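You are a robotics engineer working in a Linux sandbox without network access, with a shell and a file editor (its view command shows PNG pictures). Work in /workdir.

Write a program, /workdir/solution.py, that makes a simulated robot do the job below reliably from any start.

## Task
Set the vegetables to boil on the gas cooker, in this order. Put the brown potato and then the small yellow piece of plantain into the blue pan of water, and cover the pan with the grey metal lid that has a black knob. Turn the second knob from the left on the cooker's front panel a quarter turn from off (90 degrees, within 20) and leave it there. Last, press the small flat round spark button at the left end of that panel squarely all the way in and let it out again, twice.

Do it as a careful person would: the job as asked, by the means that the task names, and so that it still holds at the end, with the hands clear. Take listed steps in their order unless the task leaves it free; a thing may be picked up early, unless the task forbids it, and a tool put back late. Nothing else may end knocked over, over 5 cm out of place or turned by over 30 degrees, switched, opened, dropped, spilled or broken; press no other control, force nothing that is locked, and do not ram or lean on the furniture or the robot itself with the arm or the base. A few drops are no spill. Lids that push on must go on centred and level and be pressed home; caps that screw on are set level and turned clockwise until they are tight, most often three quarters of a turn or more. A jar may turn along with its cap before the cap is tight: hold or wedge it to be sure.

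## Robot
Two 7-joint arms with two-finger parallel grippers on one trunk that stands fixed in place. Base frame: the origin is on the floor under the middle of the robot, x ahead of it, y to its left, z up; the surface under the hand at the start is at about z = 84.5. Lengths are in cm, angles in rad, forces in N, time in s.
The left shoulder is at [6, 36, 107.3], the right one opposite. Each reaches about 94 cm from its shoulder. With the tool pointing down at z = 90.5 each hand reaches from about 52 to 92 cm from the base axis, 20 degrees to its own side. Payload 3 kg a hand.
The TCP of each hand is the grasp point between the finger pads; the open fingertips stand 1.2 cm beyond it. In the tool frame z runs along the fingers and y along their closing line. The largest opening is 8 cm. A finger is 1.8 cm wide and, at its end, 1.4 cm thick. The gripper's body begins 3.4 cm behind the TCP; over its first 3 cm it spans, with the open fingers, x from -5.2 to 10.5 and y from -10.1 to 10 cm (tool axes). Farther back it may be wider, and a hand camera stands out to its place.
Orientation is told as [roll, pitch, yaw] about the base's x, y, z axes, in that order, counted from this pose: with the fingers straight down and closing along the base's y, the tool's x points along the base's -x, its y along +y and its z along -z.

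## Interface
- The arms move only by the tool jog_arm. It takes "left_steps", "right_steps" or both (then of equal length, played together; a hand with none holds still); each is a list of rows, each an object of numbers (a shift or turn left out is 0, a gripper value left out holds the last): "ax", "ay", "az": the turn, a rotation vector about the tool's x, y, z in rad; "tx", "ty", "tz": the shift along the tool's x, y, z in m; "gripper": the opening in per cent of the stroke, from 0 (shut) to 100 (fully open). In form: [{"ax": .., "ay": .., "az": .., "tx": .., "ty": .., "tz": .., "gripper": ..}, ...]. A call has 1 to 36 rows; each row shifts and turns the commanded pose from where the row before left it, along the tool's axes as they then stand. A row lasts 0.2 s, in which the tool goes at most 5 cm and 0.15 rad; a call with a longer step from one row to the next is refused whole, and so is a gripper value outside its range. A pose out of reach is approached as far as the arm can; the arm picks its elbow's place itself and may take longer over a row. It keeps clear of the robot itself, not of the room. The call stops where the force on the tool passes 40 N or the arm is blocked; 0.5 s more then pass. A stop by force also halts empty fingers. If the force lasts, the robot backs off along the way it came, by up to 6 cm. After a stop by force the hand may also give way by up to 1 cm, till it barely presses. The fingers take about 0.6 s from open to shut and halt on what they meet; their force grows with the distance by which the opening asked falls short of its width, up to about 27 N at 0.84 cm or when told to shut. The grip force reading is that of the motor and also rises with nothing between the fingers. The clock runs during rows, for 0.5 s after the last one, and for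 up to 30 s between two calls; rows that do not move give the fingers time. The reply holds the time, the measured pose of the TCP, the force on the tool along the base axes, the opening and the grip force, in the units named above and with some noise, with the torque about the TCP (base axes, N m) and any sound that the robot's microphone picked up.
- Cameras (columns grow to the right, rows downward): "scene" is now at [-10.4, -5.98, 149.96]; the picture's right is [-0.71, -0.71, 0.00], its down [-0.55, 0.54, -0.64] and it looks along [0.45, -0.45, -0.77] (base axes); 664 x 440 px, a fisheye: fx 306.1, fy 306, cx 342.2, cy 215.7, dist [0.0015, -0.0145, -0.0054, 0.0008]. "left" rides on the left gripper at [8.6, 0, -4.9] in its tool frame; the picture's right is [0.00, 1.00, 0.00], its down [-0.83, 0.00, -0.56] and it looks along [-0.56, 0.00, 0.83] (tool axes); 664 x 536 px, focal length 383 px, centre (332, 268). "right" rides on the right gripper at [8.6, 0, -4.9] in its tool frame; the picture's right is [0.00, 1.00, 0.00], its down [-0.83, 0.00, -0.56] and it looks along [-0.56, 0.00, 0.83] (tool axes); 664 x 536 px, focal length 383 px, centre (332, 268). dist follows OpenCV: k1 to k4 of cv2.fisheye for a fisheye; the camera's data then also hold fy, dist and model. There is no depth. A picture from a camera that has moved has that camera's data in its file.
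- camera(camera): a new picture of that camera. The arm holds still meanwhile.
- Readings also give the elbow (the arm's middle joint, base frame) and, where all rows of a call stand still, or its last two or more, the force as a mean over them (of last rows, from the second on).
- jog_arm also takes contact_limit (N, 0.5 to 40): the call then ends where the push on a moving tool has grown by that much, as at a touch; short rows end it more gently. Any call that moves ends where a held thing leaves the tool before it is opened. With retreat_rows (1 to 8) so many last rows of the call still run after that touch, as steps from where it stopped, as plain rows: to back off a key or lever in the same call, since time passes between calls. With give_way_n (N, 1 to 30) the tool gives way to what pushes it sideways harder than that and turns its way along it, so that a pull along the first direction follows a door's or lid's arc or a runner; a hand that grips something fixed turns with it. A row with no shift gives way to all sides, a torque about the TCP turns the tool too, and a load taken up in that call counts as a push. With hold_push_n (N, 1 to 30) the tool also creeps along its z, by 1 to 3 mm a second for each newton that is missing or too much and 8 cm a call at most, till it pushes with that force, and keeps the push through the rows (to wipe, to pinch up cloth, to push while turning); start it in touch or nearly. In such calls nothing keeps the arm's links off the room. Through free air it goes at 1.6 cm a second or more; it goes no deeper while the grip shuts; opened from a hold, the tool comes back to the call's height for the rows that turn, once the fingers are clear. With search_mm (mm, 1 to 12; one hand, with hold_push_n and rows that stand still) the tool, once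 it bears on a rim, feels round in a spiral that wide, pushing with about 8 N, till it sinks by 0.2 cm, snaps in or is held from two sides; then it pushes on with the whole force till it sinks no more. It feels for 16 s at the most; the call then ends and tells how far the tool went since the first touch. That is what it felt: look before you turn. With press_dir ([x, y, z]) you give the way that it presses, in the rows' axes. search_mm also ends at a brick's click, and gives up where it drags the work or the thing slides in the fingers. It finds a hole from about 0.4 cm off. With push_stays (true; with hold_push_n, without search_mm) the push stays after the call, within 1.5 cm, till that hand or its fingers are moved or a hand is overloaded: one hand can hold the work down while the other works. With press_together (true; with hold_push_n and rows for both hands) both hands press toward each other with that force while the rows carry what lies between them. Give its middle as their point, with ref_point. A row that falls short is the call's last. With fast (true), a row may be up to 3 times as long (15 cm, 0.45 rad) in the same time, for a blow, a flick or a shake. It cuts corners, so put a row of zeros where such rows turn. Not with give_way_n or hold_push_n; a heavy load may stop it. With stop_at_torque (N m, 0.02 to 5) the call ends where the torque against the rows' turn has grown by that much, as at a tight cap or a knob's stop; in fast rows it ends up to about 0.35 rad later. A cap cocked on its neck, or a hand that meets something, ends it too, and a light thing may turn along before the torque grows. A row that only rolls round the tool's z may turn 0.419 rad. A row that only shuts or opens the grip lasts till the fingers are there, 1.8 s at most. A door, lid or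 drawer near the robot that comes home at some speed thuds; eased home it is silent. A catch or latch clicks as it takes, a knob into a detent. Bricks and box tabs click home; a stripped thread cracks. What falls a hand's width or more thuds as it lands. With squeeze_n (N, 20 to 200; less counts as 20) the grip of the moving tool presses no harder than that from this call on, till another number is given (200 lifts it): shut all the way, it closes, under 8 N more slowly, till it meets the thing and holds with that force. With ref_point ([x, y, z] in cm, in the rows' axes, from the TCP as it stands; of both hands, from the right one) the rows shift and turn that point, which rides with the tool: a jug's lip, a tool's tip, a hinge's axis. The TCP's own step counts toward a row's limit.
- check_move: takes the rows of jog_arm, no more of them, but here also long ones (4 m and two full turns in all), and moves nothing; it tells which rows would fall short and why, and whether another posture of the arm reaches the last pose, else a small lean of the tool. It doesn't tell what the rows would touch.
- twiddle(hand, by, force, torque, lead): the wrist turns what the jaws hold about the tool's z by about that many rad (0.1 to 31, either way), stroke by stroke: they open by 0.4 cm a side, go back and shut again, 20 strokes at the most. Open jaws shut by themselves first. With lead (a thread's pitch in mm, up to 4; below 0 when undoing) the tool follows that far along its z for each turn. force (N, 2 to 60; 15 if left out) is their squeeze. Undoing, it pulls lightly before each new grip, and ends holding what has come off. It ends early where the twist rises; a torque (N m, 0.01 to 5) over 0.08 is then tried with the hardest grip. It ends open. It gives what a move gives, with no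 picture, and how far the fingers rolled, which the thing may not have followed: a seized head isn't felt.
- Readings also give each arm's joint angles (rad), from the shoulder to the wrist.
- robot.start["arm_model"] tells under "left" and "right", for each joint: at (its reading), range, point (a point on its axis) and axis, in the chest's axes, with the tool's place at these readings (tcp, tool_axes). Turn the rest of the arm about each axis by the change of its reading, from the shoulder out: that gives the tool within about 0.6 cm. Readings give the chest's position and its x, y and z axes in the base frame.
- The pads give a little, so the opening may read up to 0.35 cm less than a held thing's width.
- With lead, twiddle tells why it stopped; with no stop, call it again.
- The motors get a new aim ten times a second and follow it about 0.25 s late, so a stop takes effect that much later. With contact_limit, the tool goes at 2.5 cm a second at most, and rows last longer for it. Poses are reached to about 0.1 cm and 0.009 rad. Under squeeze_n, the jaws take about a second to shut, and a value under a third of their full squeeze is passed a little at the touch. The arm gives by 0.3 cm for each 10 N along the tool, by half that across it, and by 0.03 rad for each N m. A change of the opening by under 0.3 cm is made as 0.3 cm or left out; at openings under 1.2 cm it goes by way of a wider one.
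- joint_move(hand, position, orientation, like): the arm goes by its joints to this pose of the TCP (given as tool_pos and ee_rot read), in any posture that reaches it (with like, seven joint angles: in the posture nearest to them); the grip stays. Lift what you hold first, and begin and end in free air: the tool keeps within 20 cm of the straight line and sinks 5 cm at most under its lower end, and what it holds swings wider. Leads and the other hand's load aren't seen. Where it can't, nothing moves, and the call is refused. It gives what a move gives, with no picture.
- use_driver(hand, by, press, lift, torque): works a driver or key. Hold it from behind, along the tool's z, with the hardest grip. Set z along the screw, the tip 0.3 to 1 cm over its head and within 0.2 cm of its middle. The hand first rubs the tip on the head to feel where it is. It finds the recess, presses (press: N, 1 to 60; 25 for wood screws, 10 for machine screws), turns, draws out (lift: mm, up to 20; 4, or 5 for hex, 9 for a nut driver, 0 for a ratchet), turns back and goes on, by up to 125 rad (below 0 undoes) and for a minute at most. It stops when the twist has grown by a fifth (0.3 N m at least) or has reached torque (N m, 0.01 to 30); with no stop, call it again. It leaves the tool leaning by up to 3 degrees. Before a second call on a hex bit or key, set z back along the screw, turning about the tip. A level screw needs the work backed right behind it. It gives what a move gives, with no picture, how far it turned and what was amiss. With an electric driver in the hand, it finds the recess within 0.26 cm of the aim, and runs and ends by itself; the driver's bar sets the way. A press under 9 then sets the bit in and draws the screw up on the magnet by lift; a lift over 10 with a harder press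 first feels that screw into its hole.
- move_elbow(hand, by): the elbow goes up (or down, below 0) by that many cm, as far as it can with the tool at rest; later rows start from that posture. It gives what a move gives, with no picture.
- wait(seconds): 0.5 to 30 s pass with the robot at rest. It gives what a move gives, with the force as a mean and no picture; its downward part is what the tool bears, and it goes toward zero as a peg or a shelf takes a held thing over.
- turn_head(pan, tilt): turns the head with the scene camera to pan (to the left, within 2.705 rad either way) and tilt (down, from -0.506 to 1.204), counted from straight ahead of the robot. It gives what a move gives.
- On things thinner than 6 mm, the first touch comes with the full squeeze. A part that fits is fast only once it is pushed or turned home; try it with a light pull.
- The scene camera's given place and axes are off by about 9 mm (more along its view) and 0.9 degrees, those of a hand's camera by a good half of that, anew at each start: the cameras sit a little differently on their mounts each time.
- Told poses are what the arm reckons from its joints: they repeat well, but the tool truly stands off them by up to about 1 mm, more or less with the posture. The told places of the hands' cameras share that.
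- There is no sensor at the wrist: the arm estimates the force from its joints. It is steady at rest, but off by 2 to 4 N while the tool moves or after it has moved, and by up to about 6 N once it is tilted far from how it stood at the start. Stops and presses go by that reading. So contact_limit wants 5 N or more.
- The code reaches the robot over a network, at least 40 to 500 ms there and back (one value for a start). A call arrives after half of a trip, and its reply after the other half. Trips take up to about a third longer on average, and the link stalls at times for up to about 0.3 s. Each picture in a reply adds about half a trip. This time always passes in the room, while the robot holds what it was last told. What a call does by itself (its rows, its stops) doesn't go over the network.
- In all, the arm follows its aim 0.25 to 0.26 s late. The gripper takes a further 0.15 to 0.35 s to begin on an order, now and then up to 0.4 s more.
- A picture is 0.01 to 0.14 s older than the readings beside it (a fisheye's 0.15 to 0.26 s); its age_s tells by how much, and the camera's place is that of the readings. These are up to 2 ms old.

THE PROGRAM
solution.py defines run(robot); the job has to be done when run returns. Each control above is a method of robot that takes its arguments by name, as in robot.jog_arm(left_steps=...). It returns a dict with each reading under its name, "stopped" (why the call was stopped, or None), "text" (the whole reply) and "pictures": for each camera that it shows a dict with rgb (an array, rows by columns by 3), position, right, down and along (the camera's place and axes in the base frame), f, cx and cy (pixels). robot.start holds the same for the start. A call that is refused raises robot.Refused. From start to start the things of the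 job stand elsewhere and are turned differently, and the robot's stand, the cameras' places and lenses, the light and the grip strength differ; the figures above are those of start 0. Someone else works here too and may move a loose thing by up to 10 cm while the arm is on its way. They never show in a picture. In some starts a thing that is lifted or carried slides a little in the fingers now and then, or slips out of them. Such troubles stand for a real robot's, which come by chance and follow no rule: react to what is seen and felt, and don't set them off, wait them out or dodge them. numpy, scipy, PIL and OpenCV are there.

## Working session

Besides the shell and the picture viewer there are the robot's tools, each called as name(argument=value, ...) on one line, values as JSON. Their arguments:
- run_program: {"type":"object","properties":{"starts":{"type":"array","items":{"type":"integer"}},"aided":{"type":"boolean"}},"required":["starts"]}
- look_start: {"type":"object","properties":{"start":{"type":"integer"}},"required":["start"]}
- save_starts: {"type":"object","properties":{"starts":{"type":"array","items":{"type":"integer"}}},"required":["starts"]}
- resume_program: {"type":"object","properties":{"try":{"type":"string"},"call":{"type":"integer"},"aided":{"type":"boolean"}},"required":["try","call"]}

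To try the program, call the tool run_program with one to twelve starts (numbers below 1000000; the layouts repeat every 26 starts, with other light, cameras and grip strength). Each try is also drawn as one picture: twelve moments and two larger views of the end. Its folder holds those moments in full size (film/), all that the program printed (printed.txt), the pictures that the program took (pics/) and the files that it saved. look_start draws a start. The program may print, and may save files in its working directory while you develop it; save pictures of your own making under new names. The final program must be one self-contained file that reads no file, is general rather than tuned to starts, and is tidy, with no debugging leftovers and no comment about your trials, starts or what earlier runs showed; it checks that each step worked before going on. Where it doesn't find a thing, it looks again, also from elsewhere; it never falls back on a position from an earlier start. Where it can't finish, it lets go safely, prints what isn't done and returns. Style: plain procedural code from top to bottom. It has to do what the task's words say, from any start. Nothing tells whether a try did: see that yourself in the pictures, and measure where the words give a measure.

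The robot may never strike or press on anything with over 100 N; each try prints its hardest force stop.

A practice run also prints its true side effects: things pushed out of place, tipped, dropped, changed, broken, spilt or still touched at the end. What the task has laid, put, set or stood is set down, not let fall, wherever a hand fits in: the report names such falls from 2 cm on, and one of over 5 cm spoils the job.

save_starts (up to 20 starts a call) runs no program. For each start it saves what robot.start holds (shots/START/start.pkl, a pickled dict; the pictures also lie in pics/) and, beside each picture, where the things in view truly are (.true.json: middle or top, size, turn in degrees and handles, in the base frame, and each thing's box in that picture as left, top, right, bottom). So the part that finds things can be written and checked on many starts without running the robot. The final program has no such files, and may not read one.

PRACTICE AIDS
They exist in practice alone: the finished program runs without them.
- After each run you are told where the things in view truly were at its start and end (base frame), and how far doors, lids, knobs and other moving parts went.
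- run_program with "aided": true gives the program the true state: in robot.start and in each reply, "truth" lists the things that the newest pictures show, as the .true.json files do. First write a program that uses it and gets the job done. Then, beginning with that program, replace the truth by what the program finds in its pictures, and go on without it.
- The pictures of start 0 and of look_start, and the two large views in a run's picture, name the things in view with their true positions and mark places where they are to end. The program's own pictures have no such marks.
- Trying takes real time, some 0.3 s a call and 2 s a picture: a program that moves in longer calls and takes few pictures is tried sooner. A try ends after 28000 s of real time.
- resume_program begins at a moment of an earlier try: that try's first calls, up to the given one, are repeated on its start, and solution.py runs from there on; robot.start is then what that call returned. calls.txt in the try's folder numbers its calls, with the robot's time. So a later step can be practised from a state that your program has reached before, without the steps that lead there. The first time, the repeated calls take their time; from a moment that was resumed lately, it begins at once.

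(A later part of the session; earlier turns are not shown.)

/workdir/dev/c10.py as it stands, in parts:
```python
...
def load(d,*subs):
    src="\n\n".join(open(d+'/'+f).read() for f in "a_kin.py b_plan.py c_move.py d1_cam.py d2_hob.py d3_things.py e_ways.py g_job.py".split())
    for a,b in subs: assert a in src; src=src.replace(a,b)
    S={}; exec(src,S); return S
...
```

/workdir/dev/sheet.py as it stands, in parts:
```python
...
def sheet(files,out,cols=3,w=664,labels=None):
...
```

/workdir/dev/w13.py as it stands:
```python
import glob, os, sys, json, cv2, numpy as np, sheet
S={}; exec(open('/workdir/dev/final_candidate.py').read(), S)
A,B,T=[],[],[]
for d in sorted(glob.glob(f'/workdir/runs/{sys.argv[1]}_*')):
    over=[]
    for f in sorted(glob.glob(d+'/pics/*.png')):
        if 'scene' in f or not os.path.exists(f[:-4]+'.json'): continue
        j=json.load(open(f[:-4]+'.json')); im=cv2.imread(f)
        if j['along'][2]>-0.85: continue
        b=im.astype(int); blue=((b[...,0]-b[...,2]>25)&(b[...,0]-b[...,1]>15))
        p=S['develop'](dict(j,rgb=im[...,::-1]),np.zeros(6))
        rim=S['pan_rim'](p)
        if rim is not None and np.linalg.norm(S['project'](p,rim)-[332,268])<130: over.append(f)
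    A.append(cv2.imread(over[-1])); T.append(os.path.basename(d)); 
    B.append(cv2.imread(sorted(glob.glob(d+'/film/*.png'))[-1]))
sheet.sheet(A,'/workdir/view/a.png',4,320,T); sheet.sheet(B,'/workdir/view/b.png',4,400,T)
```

View /workdir/runs/143_start416/film.png

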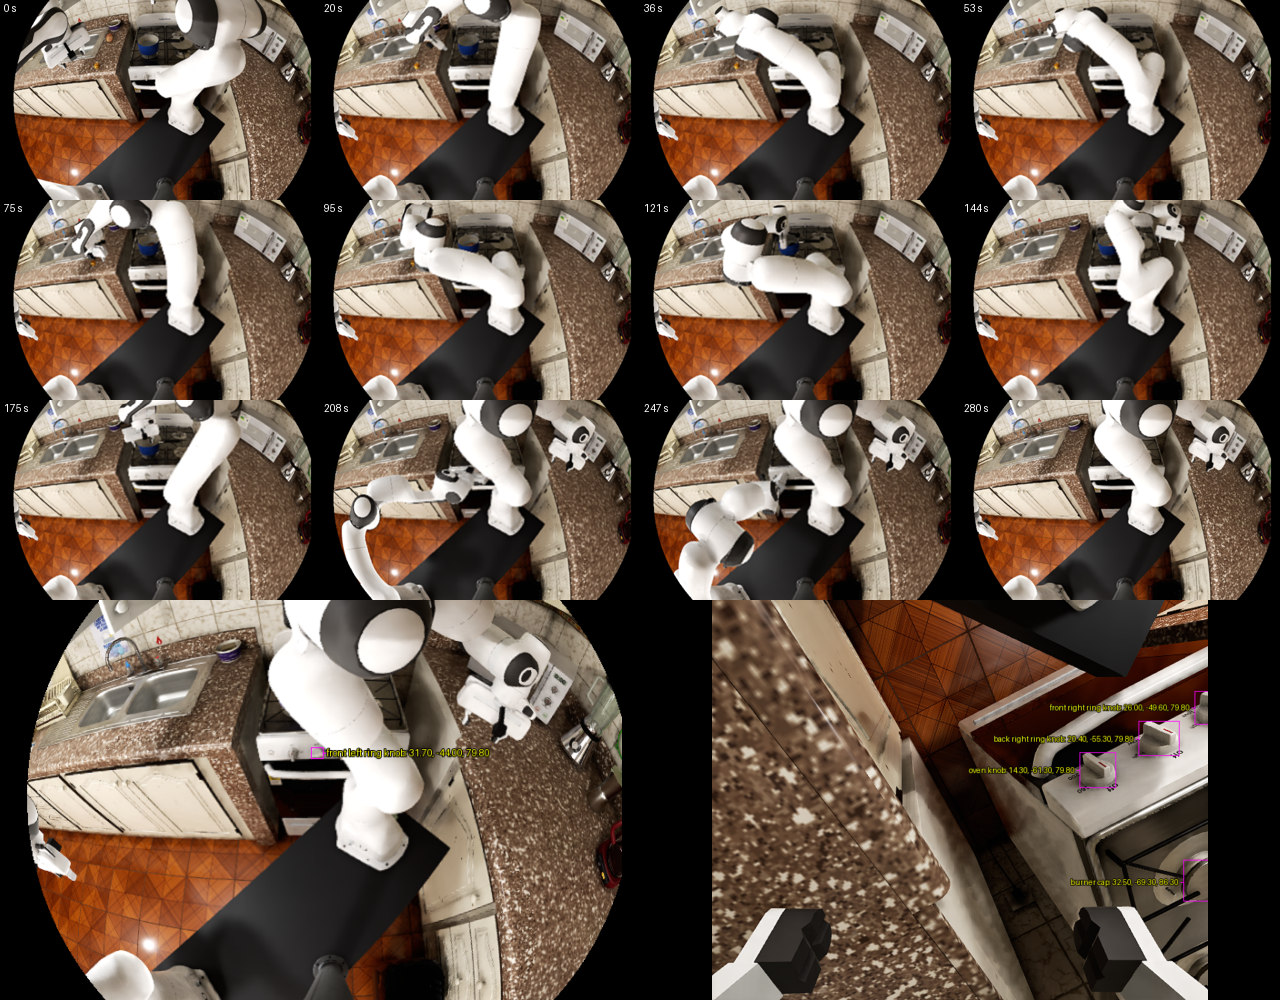

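```bash
cd /workdir/dev; cat > w14.py <<'P'
import glob, os, sys, json, cv2, numpy as np, sheet
A,T=[],[]
for d in sorted(glob.glob(f'/workdir/runs/{sys.argv[1]}_*')):
    F=[f for f in sorted(glob.glob(d+'/pics/*.png')) if 'scene' not in f]
    down=[f for f in F if json.load(open(f[:-4]+'.json'))['along'][2]<-0.85 and json.load(open(f[:-4]+'.json'))['position'][2]>105]
    A.append(cv2.imread(down[-1])); T.append(os.path.basename(d))
    print(os.path.basename(d), len(F), 'pictures')
sheet.sheet(A,'/workdir/view/b.png',4,320,T)
P
python w14.py 143
```

```text
143_start416 34 pictures
143_start443 37 pictures
143_start470 33 pictures
143_start497 33 pictures
143_start524 40 pictures
143_start551 34 pictures
143_start578 33 pictures
143_start605 33 pictures
143_start632 40 pictures
143_start659 35 pictures
143_start686 33 pictures
143_start713 34 pictures
```

View /workdir/view/a.png

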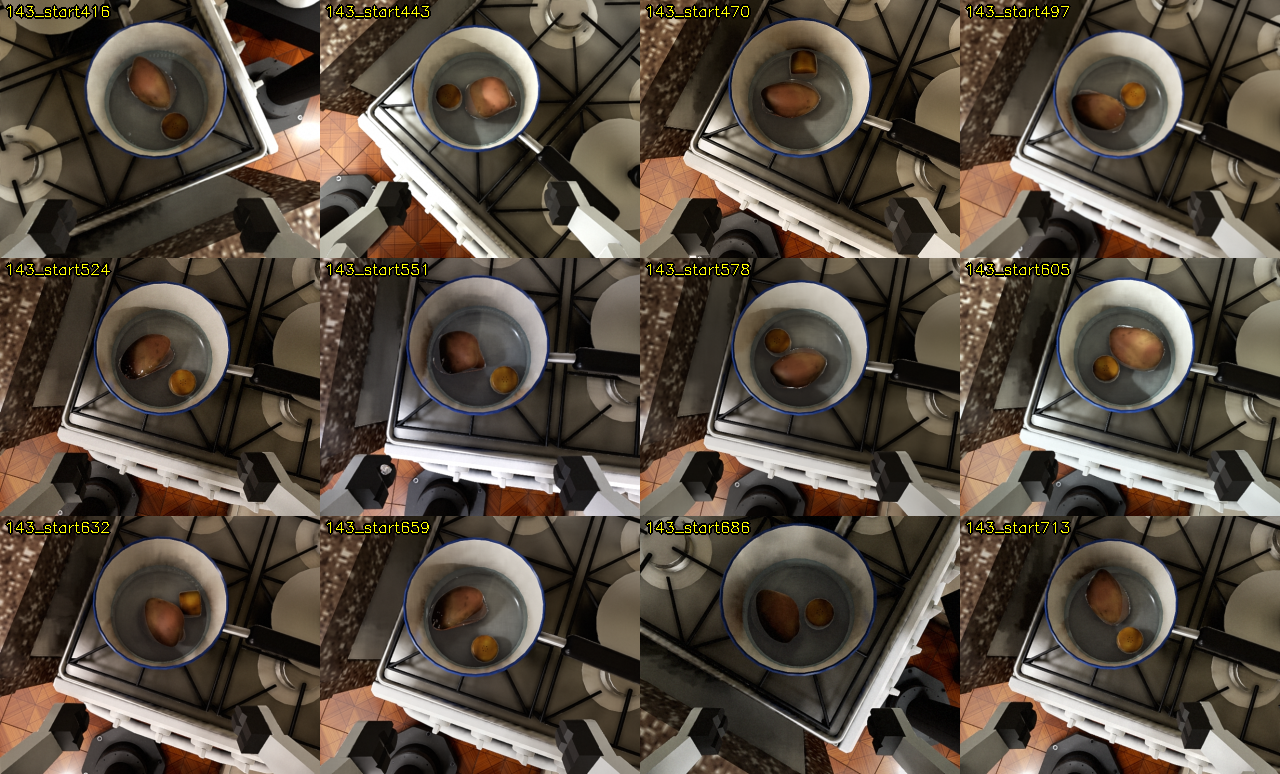

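View /workdir/view/b.png

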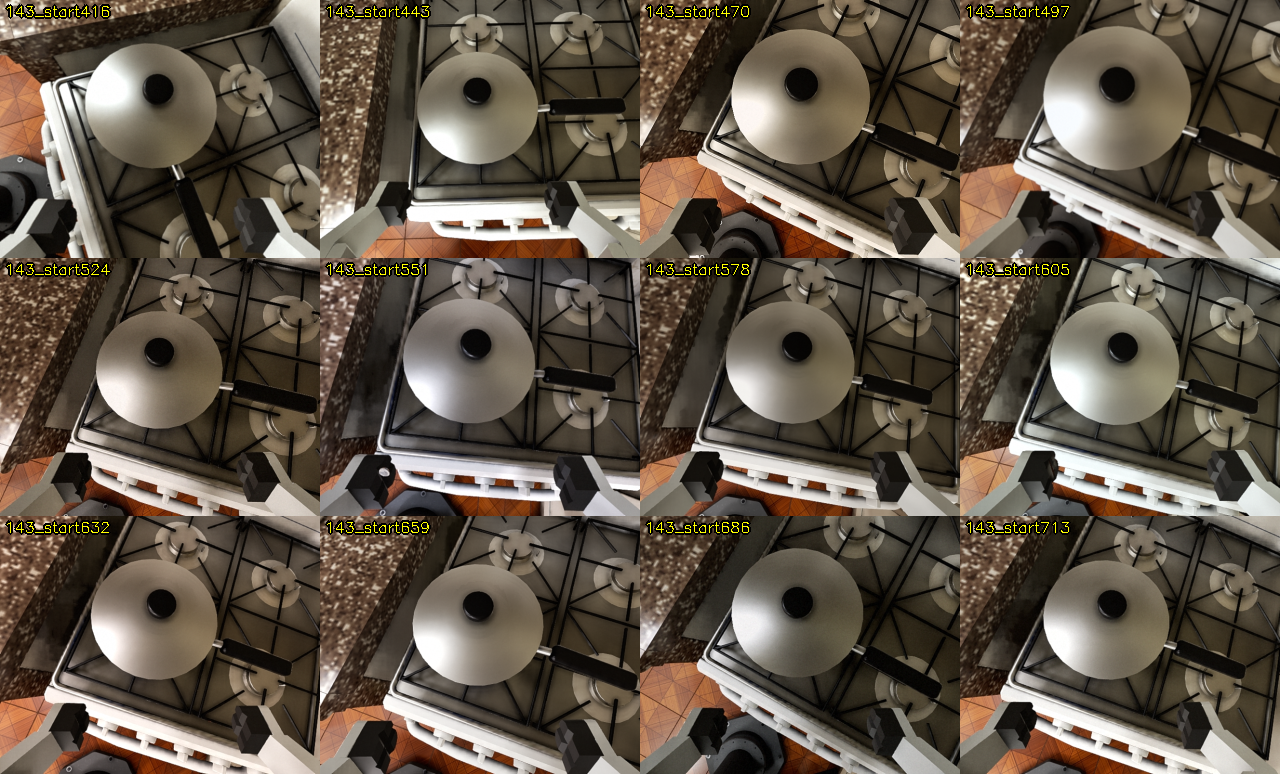

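run_program(starts=[740,767,794,821,848,875,902])

```text
start 740: the program ran to its end; ended at 311 s after 170 calls; force stops 0; side effects: none; picture: runs/144_start740/film.png
truly, at the start (base frame, cm): potato middle [56.8, 17.8, 91.2], turned 0.0 degrees; milk pan middle [72.0, -24.4, 91.9], turned -90.0 degrees; fried plantain piece middle [90.3, 17.0, 89.9], turned 174.0 degrees; pot lid middle [79.5, -41.0, 89.9], turned -90.0 degrees; front left ring knob middle [53.5, -23.7, 79.8], turned to 0.0 degrees (shut 0.0, open 150.0); spark button middle [54.3, -8.4, 79.6], slid to -0.0 (shut 0.0, open 0.3); burner cap middle [72.0, -41.0, 86.3], turned -90.0 degrees; front right ring knob middle [53.5, -31.7, 79.8], turned to 0.0 degrees (shut 0.0, open 150.0); back right ring knob middle [53.5, -39.7, 79.8], turned to 0.0 degrees (shut 0.0, open 150.0); back left ring knob middle [53.5, -15.7, 79.8], turned to 0.0 degrees (shut 0.0, open 150.0)
truly, at the end (base frame, cm): milk pan middle [72.0, -24.4, 91.9], turned -90.0 degrees; pot lid middle [72.1, -17.2, 98.4], turned -90.0 degrees; front left ring knob middle [53.5, -23.7, 79.8], turned to 89.4 degrees (shut 0.0, open 150.0); spark button middle [54.3, -8.4, 79.6], slid to -0.0 (shut 0.0, open 0.3)
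truly, parts that move: front left ring knob turns from 0 (shut) to 150 (open) degrees: 0 at the start, 0 to 90 on the way, 89.4 at the end; spark button slides from 0 (shut) to 3 (open) mm: -0 at the start, -0 to 3 on the way, -0 at the end; front right ring knob turns from 0 (shut) to 150 (open) degrees: 0 at the start, 0 to 0 on the way, 0 at the end; back right ring knob turns from 0 (shut) to 150 (open) degrees: 0 at the start, 0 to 0 on the way, 0 at the end; back left ring knob turns from 0 (shut) to 150 (open) degrees: 0 at the start, 0 to 0 on the way, 0 at the end; oven knob turns from 0 (shut) to 190 (open) degrees: 0 at the start, 0 to 0 on the way, 0 at the end; oven door turns from 0 (shut) to 88 (open) degrees: -0 at the start, -0 to -0 on the way, -0 at the end; hot tap turns from 0 (shut) to 120 (open) degrees: 0 at the start, 0 to 0 on the way, 0 at the end
All steps are done.

start 767: the program ran to its end; ended at 383 s after 196 calls; force stops 0; side effects: none; picture: runs/144_start767/film.png
truly, at the start (base frame, cm): potato middle [96.0, -11.4, 91.2], turned 5.0 degrees; milk pan middle [77.0, -49.4, 91.9], turned -90.0 degrees; fried plantain piece middle [71.1, -18.8, 89.9], turned -82.0 degrees; pot lid middle [84.5, -66.0, 89.9], turned -90.0 degrees; front left ring knob middle [58.5, -48.7, 79.8], turned to 0.0 degrees (shut 0.0, open 150.0); spark button middle [59.3, -33.4, 79.6], slid to -0.0 (shut 0.0, open 0.3)
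truly, at the end (base frame, cm): potato middle [75.3, -39.2, 90.6], turned -115.0 degrees; milk pan middle [77.0, -49.4, 91.9], turned -90.0 degrees; fried plantain piece middle [78.3, -45.8, 89.4], turned -135.0 degrees; pot lid middle [77.0, -42.4, 98.4], turned -90.0 degrees; front left ring knob middle [58.5, -48.7, 79.8], turned to 90.0 degrees (shut 0.0, open 150.0); spark button middle [59.3, -33.4, 79.6], slid to -0.0 (shut 0.0, open 0.3)
truly, parts that move: front left ring knob turns from 0 (shut) to 150 (open) degrees: 0 at the start, 0 to 90 on the way, 90 at the end; spark button slides from 0 (shut) to 3 (open) mm: -0 at the start, -0 to 3 on the way, -0 at the end; front right ring knob turns from 0 (shut) to 150 (open) degrees: 0 at the start, 0 to 0 on the way, 0 at the end; back left ring knob turns from 0 (shut) to 150 (open) degrees: 0 at the start, 0 to 0 on the way, 0 at the end; back right ring knob turns from 0 (shut) to 150 (open) degrees: 0 at the start, 0 to 0 on the way, 0 at the end; oven knob turns from 0 (shut) to 190 (open) degrees: 0 at the start, 0 to 0 on the way, 0 at the end; hot tap turns from 0 (shut) to 120 (open) degrees: 0 at the start, 0 to 0 on the way, 0 at the end; oven door turns from 0 (shut) to 88 (open) degrees: -0 at the start, -0 to -0 on the way, -0 at the end
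All steps are done.

start 794: the program ran to its end; ended at 276 s after 170 calls; force stops 0; side effects: none; picture: runs/144_start794/film.png
truly, at the start (base frame, cm): potato middle [90.6, 33.4, 91.2], turned -57.0 degrees; milk pan middle [77.0, -4.4, 91.9], turned -90.0 degrees; fried plantain piece middle [68.0, 39.0, 89.9], turned 35.0 degrees; pot lid middle [84.5, -21.0, 89.9], turned -90.0 degrees; front left ring knob middle [58.5, -3.7, 79.8], turned to 0.0 degrees (shut 0.0, open 150.0); spark button middle [59.3, 11.6, 79.6], slid to -0.0 (shut 0.0, open 0.3)
truly, at the end (base frame, cm): milk pan middle [77.0, -4.4, 91.9], turned -90.0 degrees; pot lid middle [77.1, 2.5, 98.4], turned -90.0 degrees; front left ring knob middle [58.5, -3.7, 79.8], turned to 89.6 degrees (shut 0.0, open 150.0); spark button middle [59.3, 11.6, 79.6], slid to -0.0 (shut 0.0, open 0.3); oven knob middle [58.5, -28.2, 79.8], turned to 0.0 degrees (shut 0.0, open 190.0); back right ring knob middle [58.5, -19.7, 79.8], turned to 0.0 degrees (shut 0.0, open 150.0)
truly, parts that move: front left ring knob turns from 0 (shut) to 150 (open) degrees: 0 at the start, 0 to 89.6 on the way, 89.6 at the end; spark button slides from 0 (shut) to 3 (open) mm: -0 at the start, -0 to 3 on the way, -0 at the end; oven knob turns from 0 (shut) to 190 (open) degrees: 0 at the start, 0 to 0 on the way, 0 at the end; back right ring knob turns from 0 (shut) to 150 (open) degrees: 0 at the start, 0 to 0 on the way, 0 at the end; front right ring knob turns from 0 (shut) to 150 (open) degrees: 0 at the start, 0 to 0 on the way, 0 at the end; back left ring knob turns from 0 (shut) to 150 (open) degrees: 0 at the start, 0 to 0 on the way, 0 at the end; oven door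 turns from 0 (shut) to 88 (open) degrees: -0 at the start, -0 to -0 on the way, -0 at the end; hot tap turns from 0 (shut) to 120 (open) degrees: 0 at the start, 0 to 0 on the way, 0 at the end
All steps are done.

start 821: the program ran to its end; ended at 330 s after 198 calls; force stops 0; side effects: none; picture: runs/144_start821/film.png
truly, at the start (base frame, cm): potato middle [71.1, 16.3, 91.2], turned 42.0 degrees; milk pan middle [72.0, -14.4, 91.9], turned -90.0 degrees; fried plantain piece middle [90.1, 23.8, 89.9], turned 175.0 degrees; pot lid middle [79.5, -31.0, 89.9], turned -90.0 degrees; front left ring knob middle [53.5, -13.7, 79.8], turned to 0.0 degrees (shut 0.0, open 150.0); spark button middle [54.3, 1.6, 79.6], slid to -0.0 (shut 0.0, open 0.3)
truly, at the end (base frame, cm): potato middle [69.2, -7.4, 90.5], turned 3.0 degrees; milk pan middle [72.0, -14.4, 91.9], turned -90.0 degrees; fried plantain piece middle [73.5, -4.8, 90.1], turned -96.0 degrees; pot lid middle [72.0, -7.3, 98.4], turned -90.0 degrees; front left ring knob middle [53.5, -13.7, 79.8], turned to 89.6 degrees (shut 0.0, open 150.0)
truly, parts that move: front left ring knob turns from 0 (shut) to 150 (open) degrees: 0 at the start, 0 to 89.6 on the way, 89.6 at the end; spark button slides from 0 (shut) to 3 (open) mm: -0 at the start, -0 to 3 on the way, -0 at the end; oven knob turns from 0 (shut) to 190 (open) degrees: 0 at the start, 0 to 0 on the way, 0 at the end; back right ring knob turns from 0 (shut) to 150 (open) degrees: 0 at the start, 0 to 0 on the way, 0 at the end; back left ring knob turns from 0 (shut) to 150 (open) degrees: 0 at the start, 0 to 0 on the way, 0 at the end; front right ring knob turns from 0 (shut) to 150 (open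) degrees: 0 at the start, 0 to 0 on the way, 0 at the end; oven door turns from 0 (shut) to 88 (open) degrees: -0 at the start, -0 to -0 on the way, -0 at the end; hot tap turns from 0 (shut) to 120 (open) degrees: 0 at the start, 0 to 0 on the way, 0 at the end
All steps are done.

start 848: the program ran to its end; ended at 315 s after 188 calls; force stops 1, the hardest at 40 N; side effects: none; picture: runs/144_start848/film.png
truly, at the start (base frame, cm): potato middle [95.9, 27.9, 91.2], turned -65.0 degrees; milk pan middle [82.0, -14.4, 91.9], turned -90.0 degrees; fried plantain piece middle [74.7, 24.4, 89.9], turned 6.0 degrees; pot lid middle [89.5, -31.0, 89.9], turned -90.0 degrees; front left ring knob middle [63.5, -13.7, 79.8], turned to 0.0 degrees (shut 0.0, open 150.0); spark button middle [64.3, 1.6, 79.6], slid to -0.0 (shut 0.0, open 0.3); front right ring knob middle [63.5, -21.7, 79.8], turned to 0.0 degrees (shut 0.0, open 150.0); back right ring knob middle [63.5, -29.7, 79.8], turned to 0.0 degrees (shut 0.0, open 150.0); burner cap middle [82.0, -31.0, 86.3], turned -90.0 degrees; back left ring knob middle [63.5, -5.7, 79.8], turned to 0.0 degrees (shut 0.0, open 150.0)
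truly, at the end (base frame, cm): potato middle [80.8, -4.9, 90.5], turned -34.0 degrees; milk pan middle [81.8, -14.2, 91.9], turned -88.0 degrees; pot lid middle [81.5, -7.2, 98.4], turned -90.0 degrees
truly, parts that move: front left ring knob turns from 0 (shut) to 150 (open) degrees: 0 at the start, 0 to 89.5 on the way, 89.5 at the end; spark button slides from 0 (shut) to 3 (open) mm: -0 at the start, -0 to 3 on the way, -0 at the end; front right ring knob turns from 0 (shut) to 150 (open) degrees: 0 at the start, 0 to 0 on the way, 0 at the end; back right ring knob turns from 0 (shut) to 150 (open) degrees: 0 at the start, 0 to 0 on the way, 0 at the end; back left ring knob turns from 0 (shut) to 150 (open) degrees: 0 at the start, 0 to 0 on the way, 0 at the end; oven knob turns from 0 (shut) to 190 (open) degrees: 0 at the start, 0 to 0 on the way, 0 at the end; hot tap turns from 0 (shut) to 120 (open) degrees: 0 at the start, 0 to 0 on the way, 0 at the end; oven door turns from 0 (shut) to 88 (open) degrees: -0 at the start, -0 to -0 on the way, -0 at the end
All steps are done.

start 875: the program ran to its end; ended at 326 s after 199 calls; force stops 0; side effects: none; picture: runs/144_start875/film.png
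truly, at the start (base frame, cm): potato middle [83.0, 17.3, 91.2], turned 9.0 degrees; milk pan middle [72.0, -14.4, 91.9], turned -90.0 degrees; fried plantain piece middle [59.9, 31.1, 89.9], turned 101.0 degrees; pot lid middle [79.5, -31.0, 89.9], turned -90.0 degrees; front left ring knob middle [53.5, -13.7, 79.8], turned to 0.0 degrees (shut 0.0, open 150.0); spark button middle [54.3, 1.6, 79.6], slid to -0.0 (shut 0.0, open 0.3); burner cap middle [72.0, -31.0, 86.3], turned -90.0 degrees; front right ring knob middle [53.5, -21.7, 79.8], turned to 0.0 degrees (shut 0.0, open 150.0); pan support middle [83.5, -31.0, 86.1], turned -90.0 degrees; back right ring knob middle [53.5, -29.7, 79.8], turned to 0.0 degrees (shut 0.0, open 150.0); oven knob middle [53.5, -38.2, 79.8], turned to 0.0 degrees (shut 0.0, open 190.0); pan support middle [83.5, -7.4, 86.1], turned -90.0 degrees; back left ring knob middle [53.5, -5.7, 79.8], turned to 0.0 degrees (shut 0.0, open 150.0)
truly, at the end (base frame, cm): milk pan middle [72.0, -14.4, 91.9], turned -90.0 degrees; pot lid middle [71.9, -7.4, 98.4], turned -90.0 degrees; front left ring knob middle [53.5, -13.7, 79.8], turned to 89.9 degrees (shut 0.0, open 150.0); spark button middle [54.3, 1.6, 79.6], slid to -0.0 (shut 0.0, open 0.3)
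truly, parts that move: front left ring knob turns from 0 (shut) to 150 (open) degrees: 0 at the start, 0 to 89.9 on the way, 89.9 at the end; spark button slides from 0 (shut) to 3 (open) mm: -0 at the start, -0 to 3 on the way, -0 at the end; front right ring knob turns from 0 (shut) to 150 (open) degrees: 0 at the start, 0 to 0 on the way, 0 at the end; back right ring knob turns from 0 (shut) to 150 (open) degrees: 0 at the start, 0 to 0 on the way, 0 at the end; oven knob turns from 0 (shut) to 190 (open) degrees: 0 at the start, 0 to 0 on the way, 0 at the end; back left ring knob turns from 0 (shut) to 150 (open) degrees: 0 at the start, 0 to 0 on the way, 0 at the end; hot tap turns from 0 (shut) to 120 (open) degrees: 0 at the start, 0 to 0 on the way, 0 at the end; oven door turns from 0 (shut) to 88 (open) degrees: -0 at the start, -0 to -0 on the way, -0 at the end
All steps are done.

start 902: the program ran to its end; ended at 398 s after 205 calls; force stops 0; side effects: none; picture: runs/144_start902/film.png
truly, at the start (base frame, cm): potato middle [78.1, 25.1, 91.2], turned -21.0 degrees; milk pan middle [72.0, -14.4, 91.9], turned -90.0 degrees; fried plantain piece middle [67.5, 26.8, 89.9], turned -64.0 degrees; pot lid middle [79.5, -31.0, 89.9], turned -90.0 degrees; front left ring knob middle [53.5, -13.7, 79.8], turned to 0.0 degrees (shut 0.0, open 150.0); spark button middle [54.3, 1.6, 79.6], slid to -0.0 (shut 0.0, open 0.3); burner cap middle [72.0, -31.0, 86.3], turned -90.0 degrees; front right ring knob middle [53.5, -21.7, 79.8], turned to 0.0 degrees (shut 0.0, open 150.0); back right ring knob middle [53.5, -29.7, 79.8], turned to 0.0 degrees (shut 0.0, open 150.0)
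truly, at the end (base frame, cm): potato middle [72.7, -4.7, 90.5], turned -60.0 degrees; milk pan middle [72.0, -14.2, 91.9], turned -90.0 degrees; fried plantain piece middle [69.2, -9.2, 89.4], turned -120.0 degrees; pot lid middle [72.1, -7.0, 98.4], turned -90.0 degrees; front left ring knob middle [53.5, -13.7, 79.8], turned to 89.3 degrees (shut 0.0, open 150.0)
truly, parts that move: front left ring knob turns from 0 (shut) to 150 (open) degrees: 0 at the start, 0 to 89.3 on the way, 89.3 at the end; spark button slides from 0 (shut) to 3 (open) mm: -0 at the start, -0 to 3 on the way, -0 at the end; front right ring knob turns from 0 (shut) to 150 (open) degrees: 0 at the start, 0 to 0 on the way, 0 at the end; back right ring knob turns from 0 (shut) to 150 (open) degrees: 0 at the start, 0 to 0 on the way, 0 at the end; back left ring knob turns from 0 (shut) to 150 (open) degrees: 0 at the start, 0 to 0 on the way, 0 at the end; oven knob turns from 0 (shut) to 190 (open) degrees: 0 at the start, 0 to 0 on the way, 0 at the end; oven door turns from 0 (shut) to 88 (open) degrees: -0 at the start, -0 to -0 on the way, -0 at the end
All steps are done.
```

run_program(starts=[929,956,983,1010,1037,1064,1091])

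```text
start 929: the program ran to its end; ended at 278 s after 189 calls; force stops 0; side effects: none; picture: runs/145_start929/film.png
truly, at the start (base frame, cm): potato middle [90.8, -42.2, 91.2], turned -41.0 degrees; milk pan middle [47.8, -61.1, 91.9], turned -135.0 degrees; fried plantain piece middle [67.5, -38.5, 89.9], turned 79.0 degrees; pot lid middle [41.4, -78.1, 89.9], turned -135.0 degrees; front left ring knob middle [35.2, -47.5, 79.8], turned to 0.0 degrees (shut 0.0, open 150.0); spark button middle [46.6, -37.3, 79.6], slid to -0.0 (shut 0.0, open 0.3); back left ring knob middle [40.9, -41.8, 79.8], turned to 0.0 degrees (shut 0.0, open 150.0); front right ring knob middle [29.5, -53.1, 79.8], turned to 0.0 degrees (shut 0.0, open 150.0); pan support middle [60.9, -64.3, 86.1], turned -135.0 degrees; burner cap middle [36.1, -72.8, 86.3], turned -135.0 degrees; back right ring knob middle [23.9, -58.8, 79.8], turned to 0.0 degrees (shut 0.0, open 150.0)
truly, at the end (base frame, cm): milk pan middle [47.8, -61.1, 91.9], turned -135.0 degrees; pot lid middle [52.7, -56.2, 98.4], turned -135.0 degrees; front left ring knob middle [35.2, -47.5, 79.8], turned to 89.6 degrees (shut 0.0, open 150.0); spark button middle [46.6, -37.3, 79.6], slid to -0.0 (shut 0.0, open 0.3); oven knob middle [17.9, -64.8, 79.8], turned to 0.0 degrees (shut 0.0, open 190.0)
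truly, parts that move: front left ring knob turns from 0 (shut) to 150 (open) degrees: 0 at the start, 0 to 89.6 on the way, 89.6 at the end; spark button slides from 0 (shut) to 3 (open) mm: -0 at the start, -0 to 3 on the way, -0 at the end; back left ring knob turns from 0 (shut) to 150 (open) degrees: 0 at the start, 0 to 0 on the way, 0 at the end; front right ring knob turns from 0 (shut) to 150 (open) degrees: 0 at the start, 0 to 0 on the way, 0 at the end; back right ring knob turns from 0 (shut) to 150 (open) degrees: 0 at the start, 0 to 0 on the way, 0 at the end; hot tap turns from 0 (shut) to 120 (open) degrees: 0 at the start, 0 to 0 on the way, 0 at the end; oven door turns from 0 (shut) to 88 (open) degrees: -0 at the start, -0 to -0 on the way, -0 at the end; oven knob turns from 0 (shut) to 190 (open) degrees: 0 at the start, 0 to 0 on the way, 0 at the end
All steps are done.

start 956: the program ran to its end; ended at 370 s after 179 calls; force stops 0; side effects: none; picture: runs/145_start956/film.png
truly, at the start (base frame, cm): potato middle [61.9, 27.0, 91.2], turned -14.0 degrees; milk pan middle [77.0, -9.4, 91.9], turned -90.0 degrees; fried plantain piece middle [93.0, 30.5, 89.9], turned 40.0 degrees; pot lid middle [84.5, -26.0, 89.9], turned -90.0 degrees; front left ring knob middle [58.5, -8.7, 79.8], turned to 0.0 degrees (shut 0.0, open 150.0); spark button middle [59.3, 6.6, 79.6], slid to -0.0 (shut 0.0, open 0.3); burner cap middle [77.0, -26.0, 86.3], turned -90.0 degrees
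truly, at the end (base frame, cm): milk pan middle [77.0, -9.4, 91.9], turned -90.0 degrees; pot lid middle [77.0, -2.5, 98.4], turned -90.0 degrees; front left ring knob middle [58.5, -8.7, 79.8], turned to 89.4 degrees (shut 0.0, open 150.0); spark button middle [59.3, 6.6, 79.6], slid to -0.0 (shut 0.0, open 0.3)
truly, parts that move: front left ring knob turns from 0 (shut) to 150 (open) degrees: 0 at the start, 0 to 89.4 on the way, 89.4 at the end; spark button slides from 0 (shut) to 3 (open) mm: -0 at the start, -0 to 3 on the way, -0 at the end; back left ring knob turns from 0 (shut) to 150 (open) degrees: 0 at the start, 0 to 0 on the way, 0 at the end; front right ring knob turns from 0 (shut) to 150 (open) degrees: 0 at the start, 0 to 0 on the way, 0 at the end; back right ring knob turns from 0 (shut) to 150 (open) degrees: 0 at the start, 0 to 0 on the way, 0 at the end; oven knob turns from 0 (shut) to 190 (open) degrees: 0 at the start, 0 to 0 on the way, 0 at the end; oven door turns from 0 (shut) to 88 (open) degrees: -0 at the start, -0 to -0 on the way, -0 at the end; coffee maker switch slides from 0 (shut) to 3 (open) mm: -0 at the start, -0 to -0 on the way, -0 at the end
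All steps are done.

start 983: the program ran to its end; ended at 311 s after 186 calls; force stops 0; side effects: none; picture: runs/145_start983/film.png
truly, at the start (base frame, cm): potato middle [90.0, 20.4, 91.2], turned 155.0 degrees; milk pan middle [72.0, -14.4, 91.9], turned -90.0 degrees; fried plantain piece middle [76.8, 29.9, 89.9], turned -91.0 degrees; pot lid middle [79.5, -31.0, 89.9], turned -90.0 degrees; front left ring knob middle [53.5, -13.7, 79.8], turned to 0.0 degrees (shut 0.0, open 150.0); spark button middle [54.3, 1.6, 79.6], slid to -0.0 (shut 0.0, open 0.3); burner cap middle [72.0, -31.0, 86.3], turned -90.0 degrees; pan support middle [83.5, -31.0, 86.1], turned -90.0 degrees; front right ring knob middle [53.5, -21.7, 79.8], turned to 0.0 degrees (shut 0.0, open 150.0); pan support middle [83.5, -7.4, 86.1], turned -90.0 degrees; back right ring knob middle [53.5, -29.7, 79.8], turned to 0.0 degrees (shut 0.0, open 150.0)
truly, at the end (base frame, cm): milk pan middle [72.0, -14.4, 91.9], turned -90.0 degrees; pot lid middle [72.0, -7.3, 98.4], turned -90.0 degrees; front left ring knob middle [53.5, -13.7, 79.8], turned to 90.4 degrees (shut 0.0, open 150.0); spark button middle [54.3, 1.6, 79.6], slid to -0.0 (shut 0.0, open 0.3)
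truly, parts that move: front left ring knob turns from 0 (shut) to 150 (open) degrees: 0 at the start, 0 to 90.4 on the way, 90.4 at the end; spark button slides from 0 (shut) to 3 (open) mm: -0 at the start, -0 to 3 on the way, -0 at the end; front right ring knob turns from 0 (shut) to 150 (open) degrees: 0 at the start, 0 to 0 on the way, 0 at the end; back right ring knob turns from 0 (shut) to 150 (open) degrees: 0 at the start, 0 to 0 on the way, 0 at the end; oven knob turns from 0 (shut) to 190 (open) degrees: 0 at the start, 0 to 0 on the way, 0 at the end; back left ring knob turns from 0 (shut) to 150 (open) degrees: 0 at the start, 0 to 0 on the way, 0 at the end; hot tap turns from 0 (shut) to 120 (open) degrees: 0 at the start, 0 to 0 on the way, 0 at the end; oven door turns from 0 (shut) to 88 (open) degrees: -0 at the start, -0 to -0 on the way, -0 at the end
All steps are done.

start 1010: the program ran to its end; ended at 266 s after 159 calls; force stops 0; side effects: none; picture: runs/145_start1010/film.png
truly, at the start (base frame, cm): potato middle [89.3, 34.6, 91.2], turned 108.0 degrees; milk pan middle [72.0, -4.4, 91.9], turned -90.0 degrees; fried plantain piece middle [69.1, 28.1, 89.9], turned 139.0 degrees; pot lid middle [79.5, -21.0, 89.9], turned -90.0 degrees; front left ring knob middle [53.5, -3.7, 79.8], turned to 0.0 degrees (shut 0.0, open 150.0); spark button middle [54.3, 11.6, 79.6], slid to -0.0 (shut 0.0, open 0.3); burner cap middle [72.0, -21.0, 86.3], turned -90.0 degrees; front right ring knob middle [53.5, -11.7, 79.8], turned to 0.0 degrees (shut 0.0, open 150.0); back right ring knob middle [53.5, -19.7, 79.8], turned to 0.0 degrees (shut 0.0, open 150.0); pan support middle [83.5, -21.0, 86.1], turned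 -90.0 degrees
truly, at the end (base frame, cm): milk pan middle [72.1, -4.4, 91.9], turned -90.0 degrees; pot lid middle [72.2, 2.8, 98.4], turned -90.0 degrees; front left ring knob middle [53.5, -3.7, 79.8], turned to 89.7 degrees (shut 0.0, open 150.0); spark button middle [54.3, 11.6, 79.6], slid to -0.0 (shut 0.0, open 0.3); oven knob middle [53.5, -28.2, 79.8], turned to 0.0 degrees (shut 0.0, open 190.0); back right ring knob middle [53.5, -19.7, 79.8], turned to 0.0 degrees (shut 0.0, open 150.0)
truly, parts that move: front left ring knob turns from 0 (shut) to 150 (open) degrees: 0 at the start, 0 to 89.8 on the way, 89.7 at the end; spark button slides from 0 (shut) to 3 (open) mm: -0 at the start, -0 to 3 on the way, -0 at the end; front right ring knob turns from 0 (shut) to 150 (open) degrees: 0 at the start, 0 to 0 on the way, 0 at the end; back right ring knob turns from 0 (shut) to 150 (open) degrees: 0 at the start, 0 to 0 on the way, 0 at the end; oven knob turns from 0 (shut) to 190 (open) degrees: 0 at the start, 0 to 0 on the way, 0 at the end; back left ring knob turns from 0 (shut) to 150 (open) degrees: 0 at the start, 0 to 0 on the way, 0 at the end; oven door turns from 0 (shut) to 88 (open) degrees: -0 at the start, -0 to -0 on the way, -0 at the end; sink cupboard right door turns from 0 (shut) to 105 (open) degrees: 0 at the start, 0 to 0 on the way, 0 at the end
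All steps are done.

start 1037: the program ran to its end; ended at 323 s after 192 calls; force stops 0; side effects: none; picture: runs/145_start1037/film.png
truly, at the start (base frame, cm): potato middle [71.8, 18.5, 91.2], turned -70.0 degrees; milk pan middle [72.0, -14.4, 91.9], turned -90.0 degrees; fried plantain piece middle [80.3, 14.5, 89.9], turned -15.0 degrees; pot lid middle [79.5, -31.0, 89.9], turned -90.0 degrees; front left ring knob middle [53.5, -13.7, 79.8], turned to 0.0 degrees (shut 0.0, open 150.0); spark button middle [54.3, 1.6, 79.6], slid to -0.0 (shut 0.0, open 0.3); burner cap middle [72.0, -31.0, 86.3], turned -90.0 degrees; back right ring knob middle [53.5, -29.7, 79.8], turned to 0.0 degrees (shut 0.0, open 150.0); front right ring knob middle [53.5, -21.7, 79.8], turned to 0.0 degrees (shut 0.0, open 150.0); oven knob middle [53.5, -38.2, 79.8], turned to 0.0 degrees (shut 0.0, open 190.0)
truly, at the end (base frame, cm): potato middle [73.9, -5.3, 90.5], turned -80.0 degrees; milk pan middle [72.0, -14.4, 91.9], turned -90.0 degrees; fried plantain piece middle [69.4, -9.6, 89.4], turned -70.0 degrees; pot lid middle [72.0, -7.3, 98.4], turned -90.0 degrees; front left ring knob middle [53.5, -13.7, 79.8], turned to 89.5 degrees (shut 0.0, open 150.0)
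truly, parts that move: front left ring knob turns from 0 (shut) to 150 (open) degrees: 0 at the start, 0 to 89.5 on the way, 89.5 at the end; spark button slides from 0 (shut) to 3 (open) mm: -0 at the start, -0 to 3 on the way, -0 at the end; back right ring knob turns from 0 (shut) to 150 (open) degrees: 0 at the start, 0 to 0 on the way, 0 at the end; front right ring knob turns from 0 (shut) to 150 (open) degrees: 0 at the start, 0 to 0 on the way, 0 at the end; oven knob turns from 0 (shut) to 190 (open) degrees: 0 at the start, 0 to 0 on the way, 0 at the end; back left ring knob turns from 0 (shut) to 150 (open) degrees: 0 at the start, 0 to 0 on the way, 0 at the end; hot tap turns from 0 (shut) to 120 (open) degrees: 0 at the start, 0 to 0 on the way, 0 at the end; oven door turns from 0 (shut) to 88 (open) degrees: -0 at the start, -0 to -0 on the way, -0 at the end
All steps are done.

start 1064: the program ran to its end; ended at 352 s after 206 calls; force stops 0; side effects: none; picture: runs/145_start1064/film.png
truly, at the start (base frame, cm): potato middle [60.6, 31.4, 91.2], turned -29.0 degrees; milk pan middle [72.0, -14.4, 91.9], turned -90.0 degrees; fried plantain piece middle [79.2, 25.9, 89.9], turned -28.0 degrees; pot lid middle [79.5, -31.0, 89.9], turned -90.0 degrees; front left ring knob middle [53.5, -13.7, 79.8], turned to 0.0 degrees (shut 0.0, open 150.0); spark button middle [54.3, 1.6, 79.6], slid to -0.0 (shut 0.0, open 0.3); burner cap middle [72.0, -31.0, 86.3], turned -90.0 degrees; front right ring knob middle [53.5, -21.7, 79.8], turned to 0.0 degrees (shut 0.0, open 150.0); back right ring knob middle [53.5, -29.7, 79.8], turned to 0.0 degrees (shut 0.0, open 150.0); pan support middle [83.5, -31.0, 86.1], turned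 -90.0 degrees; pan support middle [83.5, -7.4, 86.1], turned -90.0 degrees; back left ring knob middle [53.5, -5.7, 79.8], turned to 0.0 degrees (shut 0.0, open 150.0); oven knob middle [53.5, -38.2, 79.8], turned to 0.0 degrees (shut 0.0, open 190.0)
truly, at the end (base frame, cm): milk pan middle [72.0, -14.4, 91.9], turned -90.0 degrees; pot lid middle [71.8, -7.3, 98.4], turned -90.0 degrees; front left ring knob middle [53.5, -13.7, 79.8], turned to 90.9 degrees (shut 0.0, open 150.0); spark button middle [54.3, 1.6, 79.6], slid to -0.0 (shut 0.0, open 0.3)
truly, parts that move: front left ring knob turns from 0 (shut) to 150 (open) degrees: 0 at the start, 0 to 91 on the way, 90.9 at the end; spark button slides from 0 (shut) to 3 (open) mm: -0 at the start, -0 to 3 on the way, -0 at the end; front right ring knob turns from 0 (shut) to 150 (open) degrees: 0 at the start, 0 to 0 on the way, 0 at the end; back right ring knob turns from 0 (shut) to 150 (open) degrees: 0 at the start, 0 to 0 on the way, 0 at the end; back left ring knob turns from 0 (shut) to 150 (open) degrees: 0 at the start, 0 to 0 on the way, 0 at the end; oven knob turns from 0 (shut) to 190 (open) degrees: 0 at the start, 0 to 0 on the way, 0 at the end; oven door turns from 0 (shut) to 88 (open) degrees: -0 at the start, -0 to -0 on the way, -0 at the end; hot tap turns from 0 (shut) to 120 (open) degrees: 0 at the start, 0 to 0 on the way, 0 at the end
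All steps are done.

start 1091: the program ran to its end; ended at 269 s after 153 calls; force stops 0; side effects: none; picture: runs/145_start1091/film.png
truly, at the start (base frame, cm): potato middle [82.1, 28.5, 91.2], turned 95.0 degrees; milk pan middle [77.0, -4.4, 91.9], turned -90.0 degrees; fried plantain piece middle [64.9, 36.4, 89.9], turned -49.0 degrees; pot lid middle [84.5, -21.0, 89.9], turned -90.0 degrees; front left ring knob middle [58.5, -3.7, 79.8], turned to 0.0 degrees (shut 0.0, open 150.0); spark button middle [59.3, 11.6, 79.6], slid to -0.0 (shut 0.0, open 0.3); burner cap middle [77.0, -21.0, 86.3], turned -90.0 degrees; back right ring knob middle [58.5, -19.7, 79.8], turned to 0.0 degrees (shut 0.0, open 150.0); front right ring knob middle [58.5, -11.7, 79.8], turned to 0.0 degrees (shut 0.0, open 150.0)
truly, at the end (base frame, cm): potato middle [76.0, 5.0, 90.5], turned 73.0 degrees; milk pan middle [77.0, -4.4, 91.9], turned -90.0 degrees; fried plantain piece middle [75.3, -0.4, 89.4], turned -92.0 degrees; pot lid middle [77.1, 2.7, 98.4], turned -90.0 degrees; front left ring knob middle [58.5, -3.7, 79.8], turned to 89.2 degrees (shut 0.0, open 150.0); spark button middle [59.3, 11.6, 79.6], slid to -0.0 (shut 0.0, open 0.3); oven knob middle [58.5, -28.2, 79.8], turned to 0.0 degrees (shut 0.0, open 190.0); back right ring knob middle [58.5, -19.7, 79.8], turned to 0.0 degrees (shut 0.0, open 150.0)
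truly, parts that move: front left ring knob turns from 0 (shut) to 150 (open) degrees: 0 at the start, 0 to 89.2 on the way, 89.2 at the end; spark button slides from 0 (shut) to 3 (open) mm: -0 at the start, -0 to 3 on the way, -0 at the end; back right ring knob turns from 0 (shut) to 150 (open) degrees: 0 at the start, 0 to 0 on the way, 0 at the end; front right ring knob turns from 0 (shut) to 150 (open) degrees: 0 at the start, 0 to 0 on the way, 0 at the end; oven knob turns from 0 (shut) to 190 (open) degrees: 0 at the start, 0 to 0 on the way, 0 at the end; back left ring knob turns from 0 (shut) to 150 (open) degrees: 0 at the start, 0 to 0 on the way, 0 at the end; oven door turns from 0 (shut) to 88 (open) degrees: -0 at the start, -0 to -0 on the way, -0 at the end
All steps are done.
```

```bash
cd /workdir/dev; python w13.py '14[45]'; python w14.py '14[45]' | tr '\n' ';'; echo; python - <<'P'
import cv2, numpy as np
a,b=cv2.imread('/workdir/view/a.png'),cv2.imread('/workdir/view/b.png')
cv2.imwrite('/workdir/view/c.png',cv2.resize(np.hstack([a,b]),None,fx=0.72,fy=0.72,interpolation=cv2.INTER_AREA))
P
echo; tail -62 /workdir/runs/144_start848/calls.txt | awk '{d=$2-p; p=$2; printf "%s:%s:%.1f  ", $1,$4,d} END{print ""}'; echo; tail -52 /workdir/runs/144_start875/calls.txt | awk '{d=$2-p; p=$2; printf "%s:%s:%.1f  ", $1,$4,d} END{print ""}'; cmp /workdir/solution.py /workdir/runs/145_start1091/solution.py && echo "solution.py is the file that ran"
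```

```text
144_start740 33 pictures;144_start767 43 pictures;144_start794 33 pictures;144_start821 35 pictures;144_start848 38 pictures;144_start875 33 pictures;144_start902 38 pictures;145_start1010 33 pictures;145_start1037 34 pictures;145_start1064 35 pictures;145_start1091 33 pictures;145_start929 36 pictures;145_start956 33 pictures;145_start983 33 pictures;

127:jog_arm:212.3  128:jog_arm:1.0  129:camera:0.1  130:jog_arm:3.3  131:jog_arm:1.7  132:jog_arm:1.3  133:jog_arm:7.4  134:jog_arm:3.5  135:jog_arm:1.1  136:jog_arm:1.0  137:jog_arm:1.4  138:jog_arm:3.1  139:jog_arm:0.8  140:camera:0.1  141:jog_arm:1.3  142:camera:0.2  143:jog_arm:2.0  144:camera:0.1  145:joint_move:2.6  146:joint_move:1.6  147:joint_move:1.7  148:joint_move:1.6  149:camera:0.2  150:joint_move:1.9  151:joint_move:1.6  152:check_move:0.2  153:jog_arm:1.6  154:jog_arm:2.2  155:jog_arm:2.3  156:jog_arm:4.0  157:jog_arm:1.2  158:jog_arm:1.2  159:jog_arm:1.5  160:jog_arm:3.6  161:camera:0.2  162:jog_arm:5.6  163:jog_arm:1.6  164:jog_arm:1.3  165:jog_arm:1.4  166:jog_arm:1.4  167:jog_arm:1.4  168:jog_arm:1.4  169:jog_arm:1.4  170:jog_arm:2.8  171:jog_arm:1.3  172:jog_arm:0.8  173:jog_arm:0.8  174:jog_arm:1.4  175:jog_arm:1.4  176:jog_arm:1.4  177:jog_arm:1.5  178:jog_arm:1.4  179:jog_arm:1.4  180:jog_arm:1.2  181:jog_arm:2.8  182:jog_arm:1.2  183:jog_arm:0.8  184:jog_arm:1.6  185:joint_move:1.6  186:joint_move:1.6  187:joint_move:1.5  188:joint_move:1.6  

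147:joint_move:250.4  148:joint_move:2.5  149:joint_move:1.6  150:joint_move:2.6  151:joint_move:1.7  152:joint_move:1.3  153:jog_arm:1.5  154:camera:0.1  155:jog_arm:1.3  156:camera:0.1  157:jog_arm:1.6  158:camera:0.1  159:jog_arm:2.7  160:camera:0.1  161:joint_move:1.5  162:check_move:0.1  163:jog_arm:1.4  164:jog_arm:2.4  165:jog_arm:1.8  166:jog_arm:3.8  167:jog_arm:1.2  168:jog_arm:1.2  169:jog_arm:1.4  170:jog_arm:3.5  171:camera:0.0  172:joint_move:1.7  173:joint_move:1.2  174:jog_arm:1.7  175:jog_arm:1.2  176:jog_arm:1.4  177:jog_arm:1.4  178:jog_arm:1.4  179:jog_arm:1.4  180:jog_arm:1.4  181:jog_arm:2.8  182:jog_arm:0.9  183:jog_arm:0.9  184:jog_arm:0.8  185:jog_arm:1.3  186:jog_arm:1.4  187:jog_arm:1.4  188:jog_arm:1.4  189:jog_arm:1.4  190:jog_arm:2.8  191:jog_arm:1.0  192:jog_arm:0.8  193:jog_arm:1.4  194:joint_move:2.6  195:joint_move:1.5  196:joint_move:1.4  197:joint_move:1.7  198:joint_move:1.9  
solution.py is the file that ran
```

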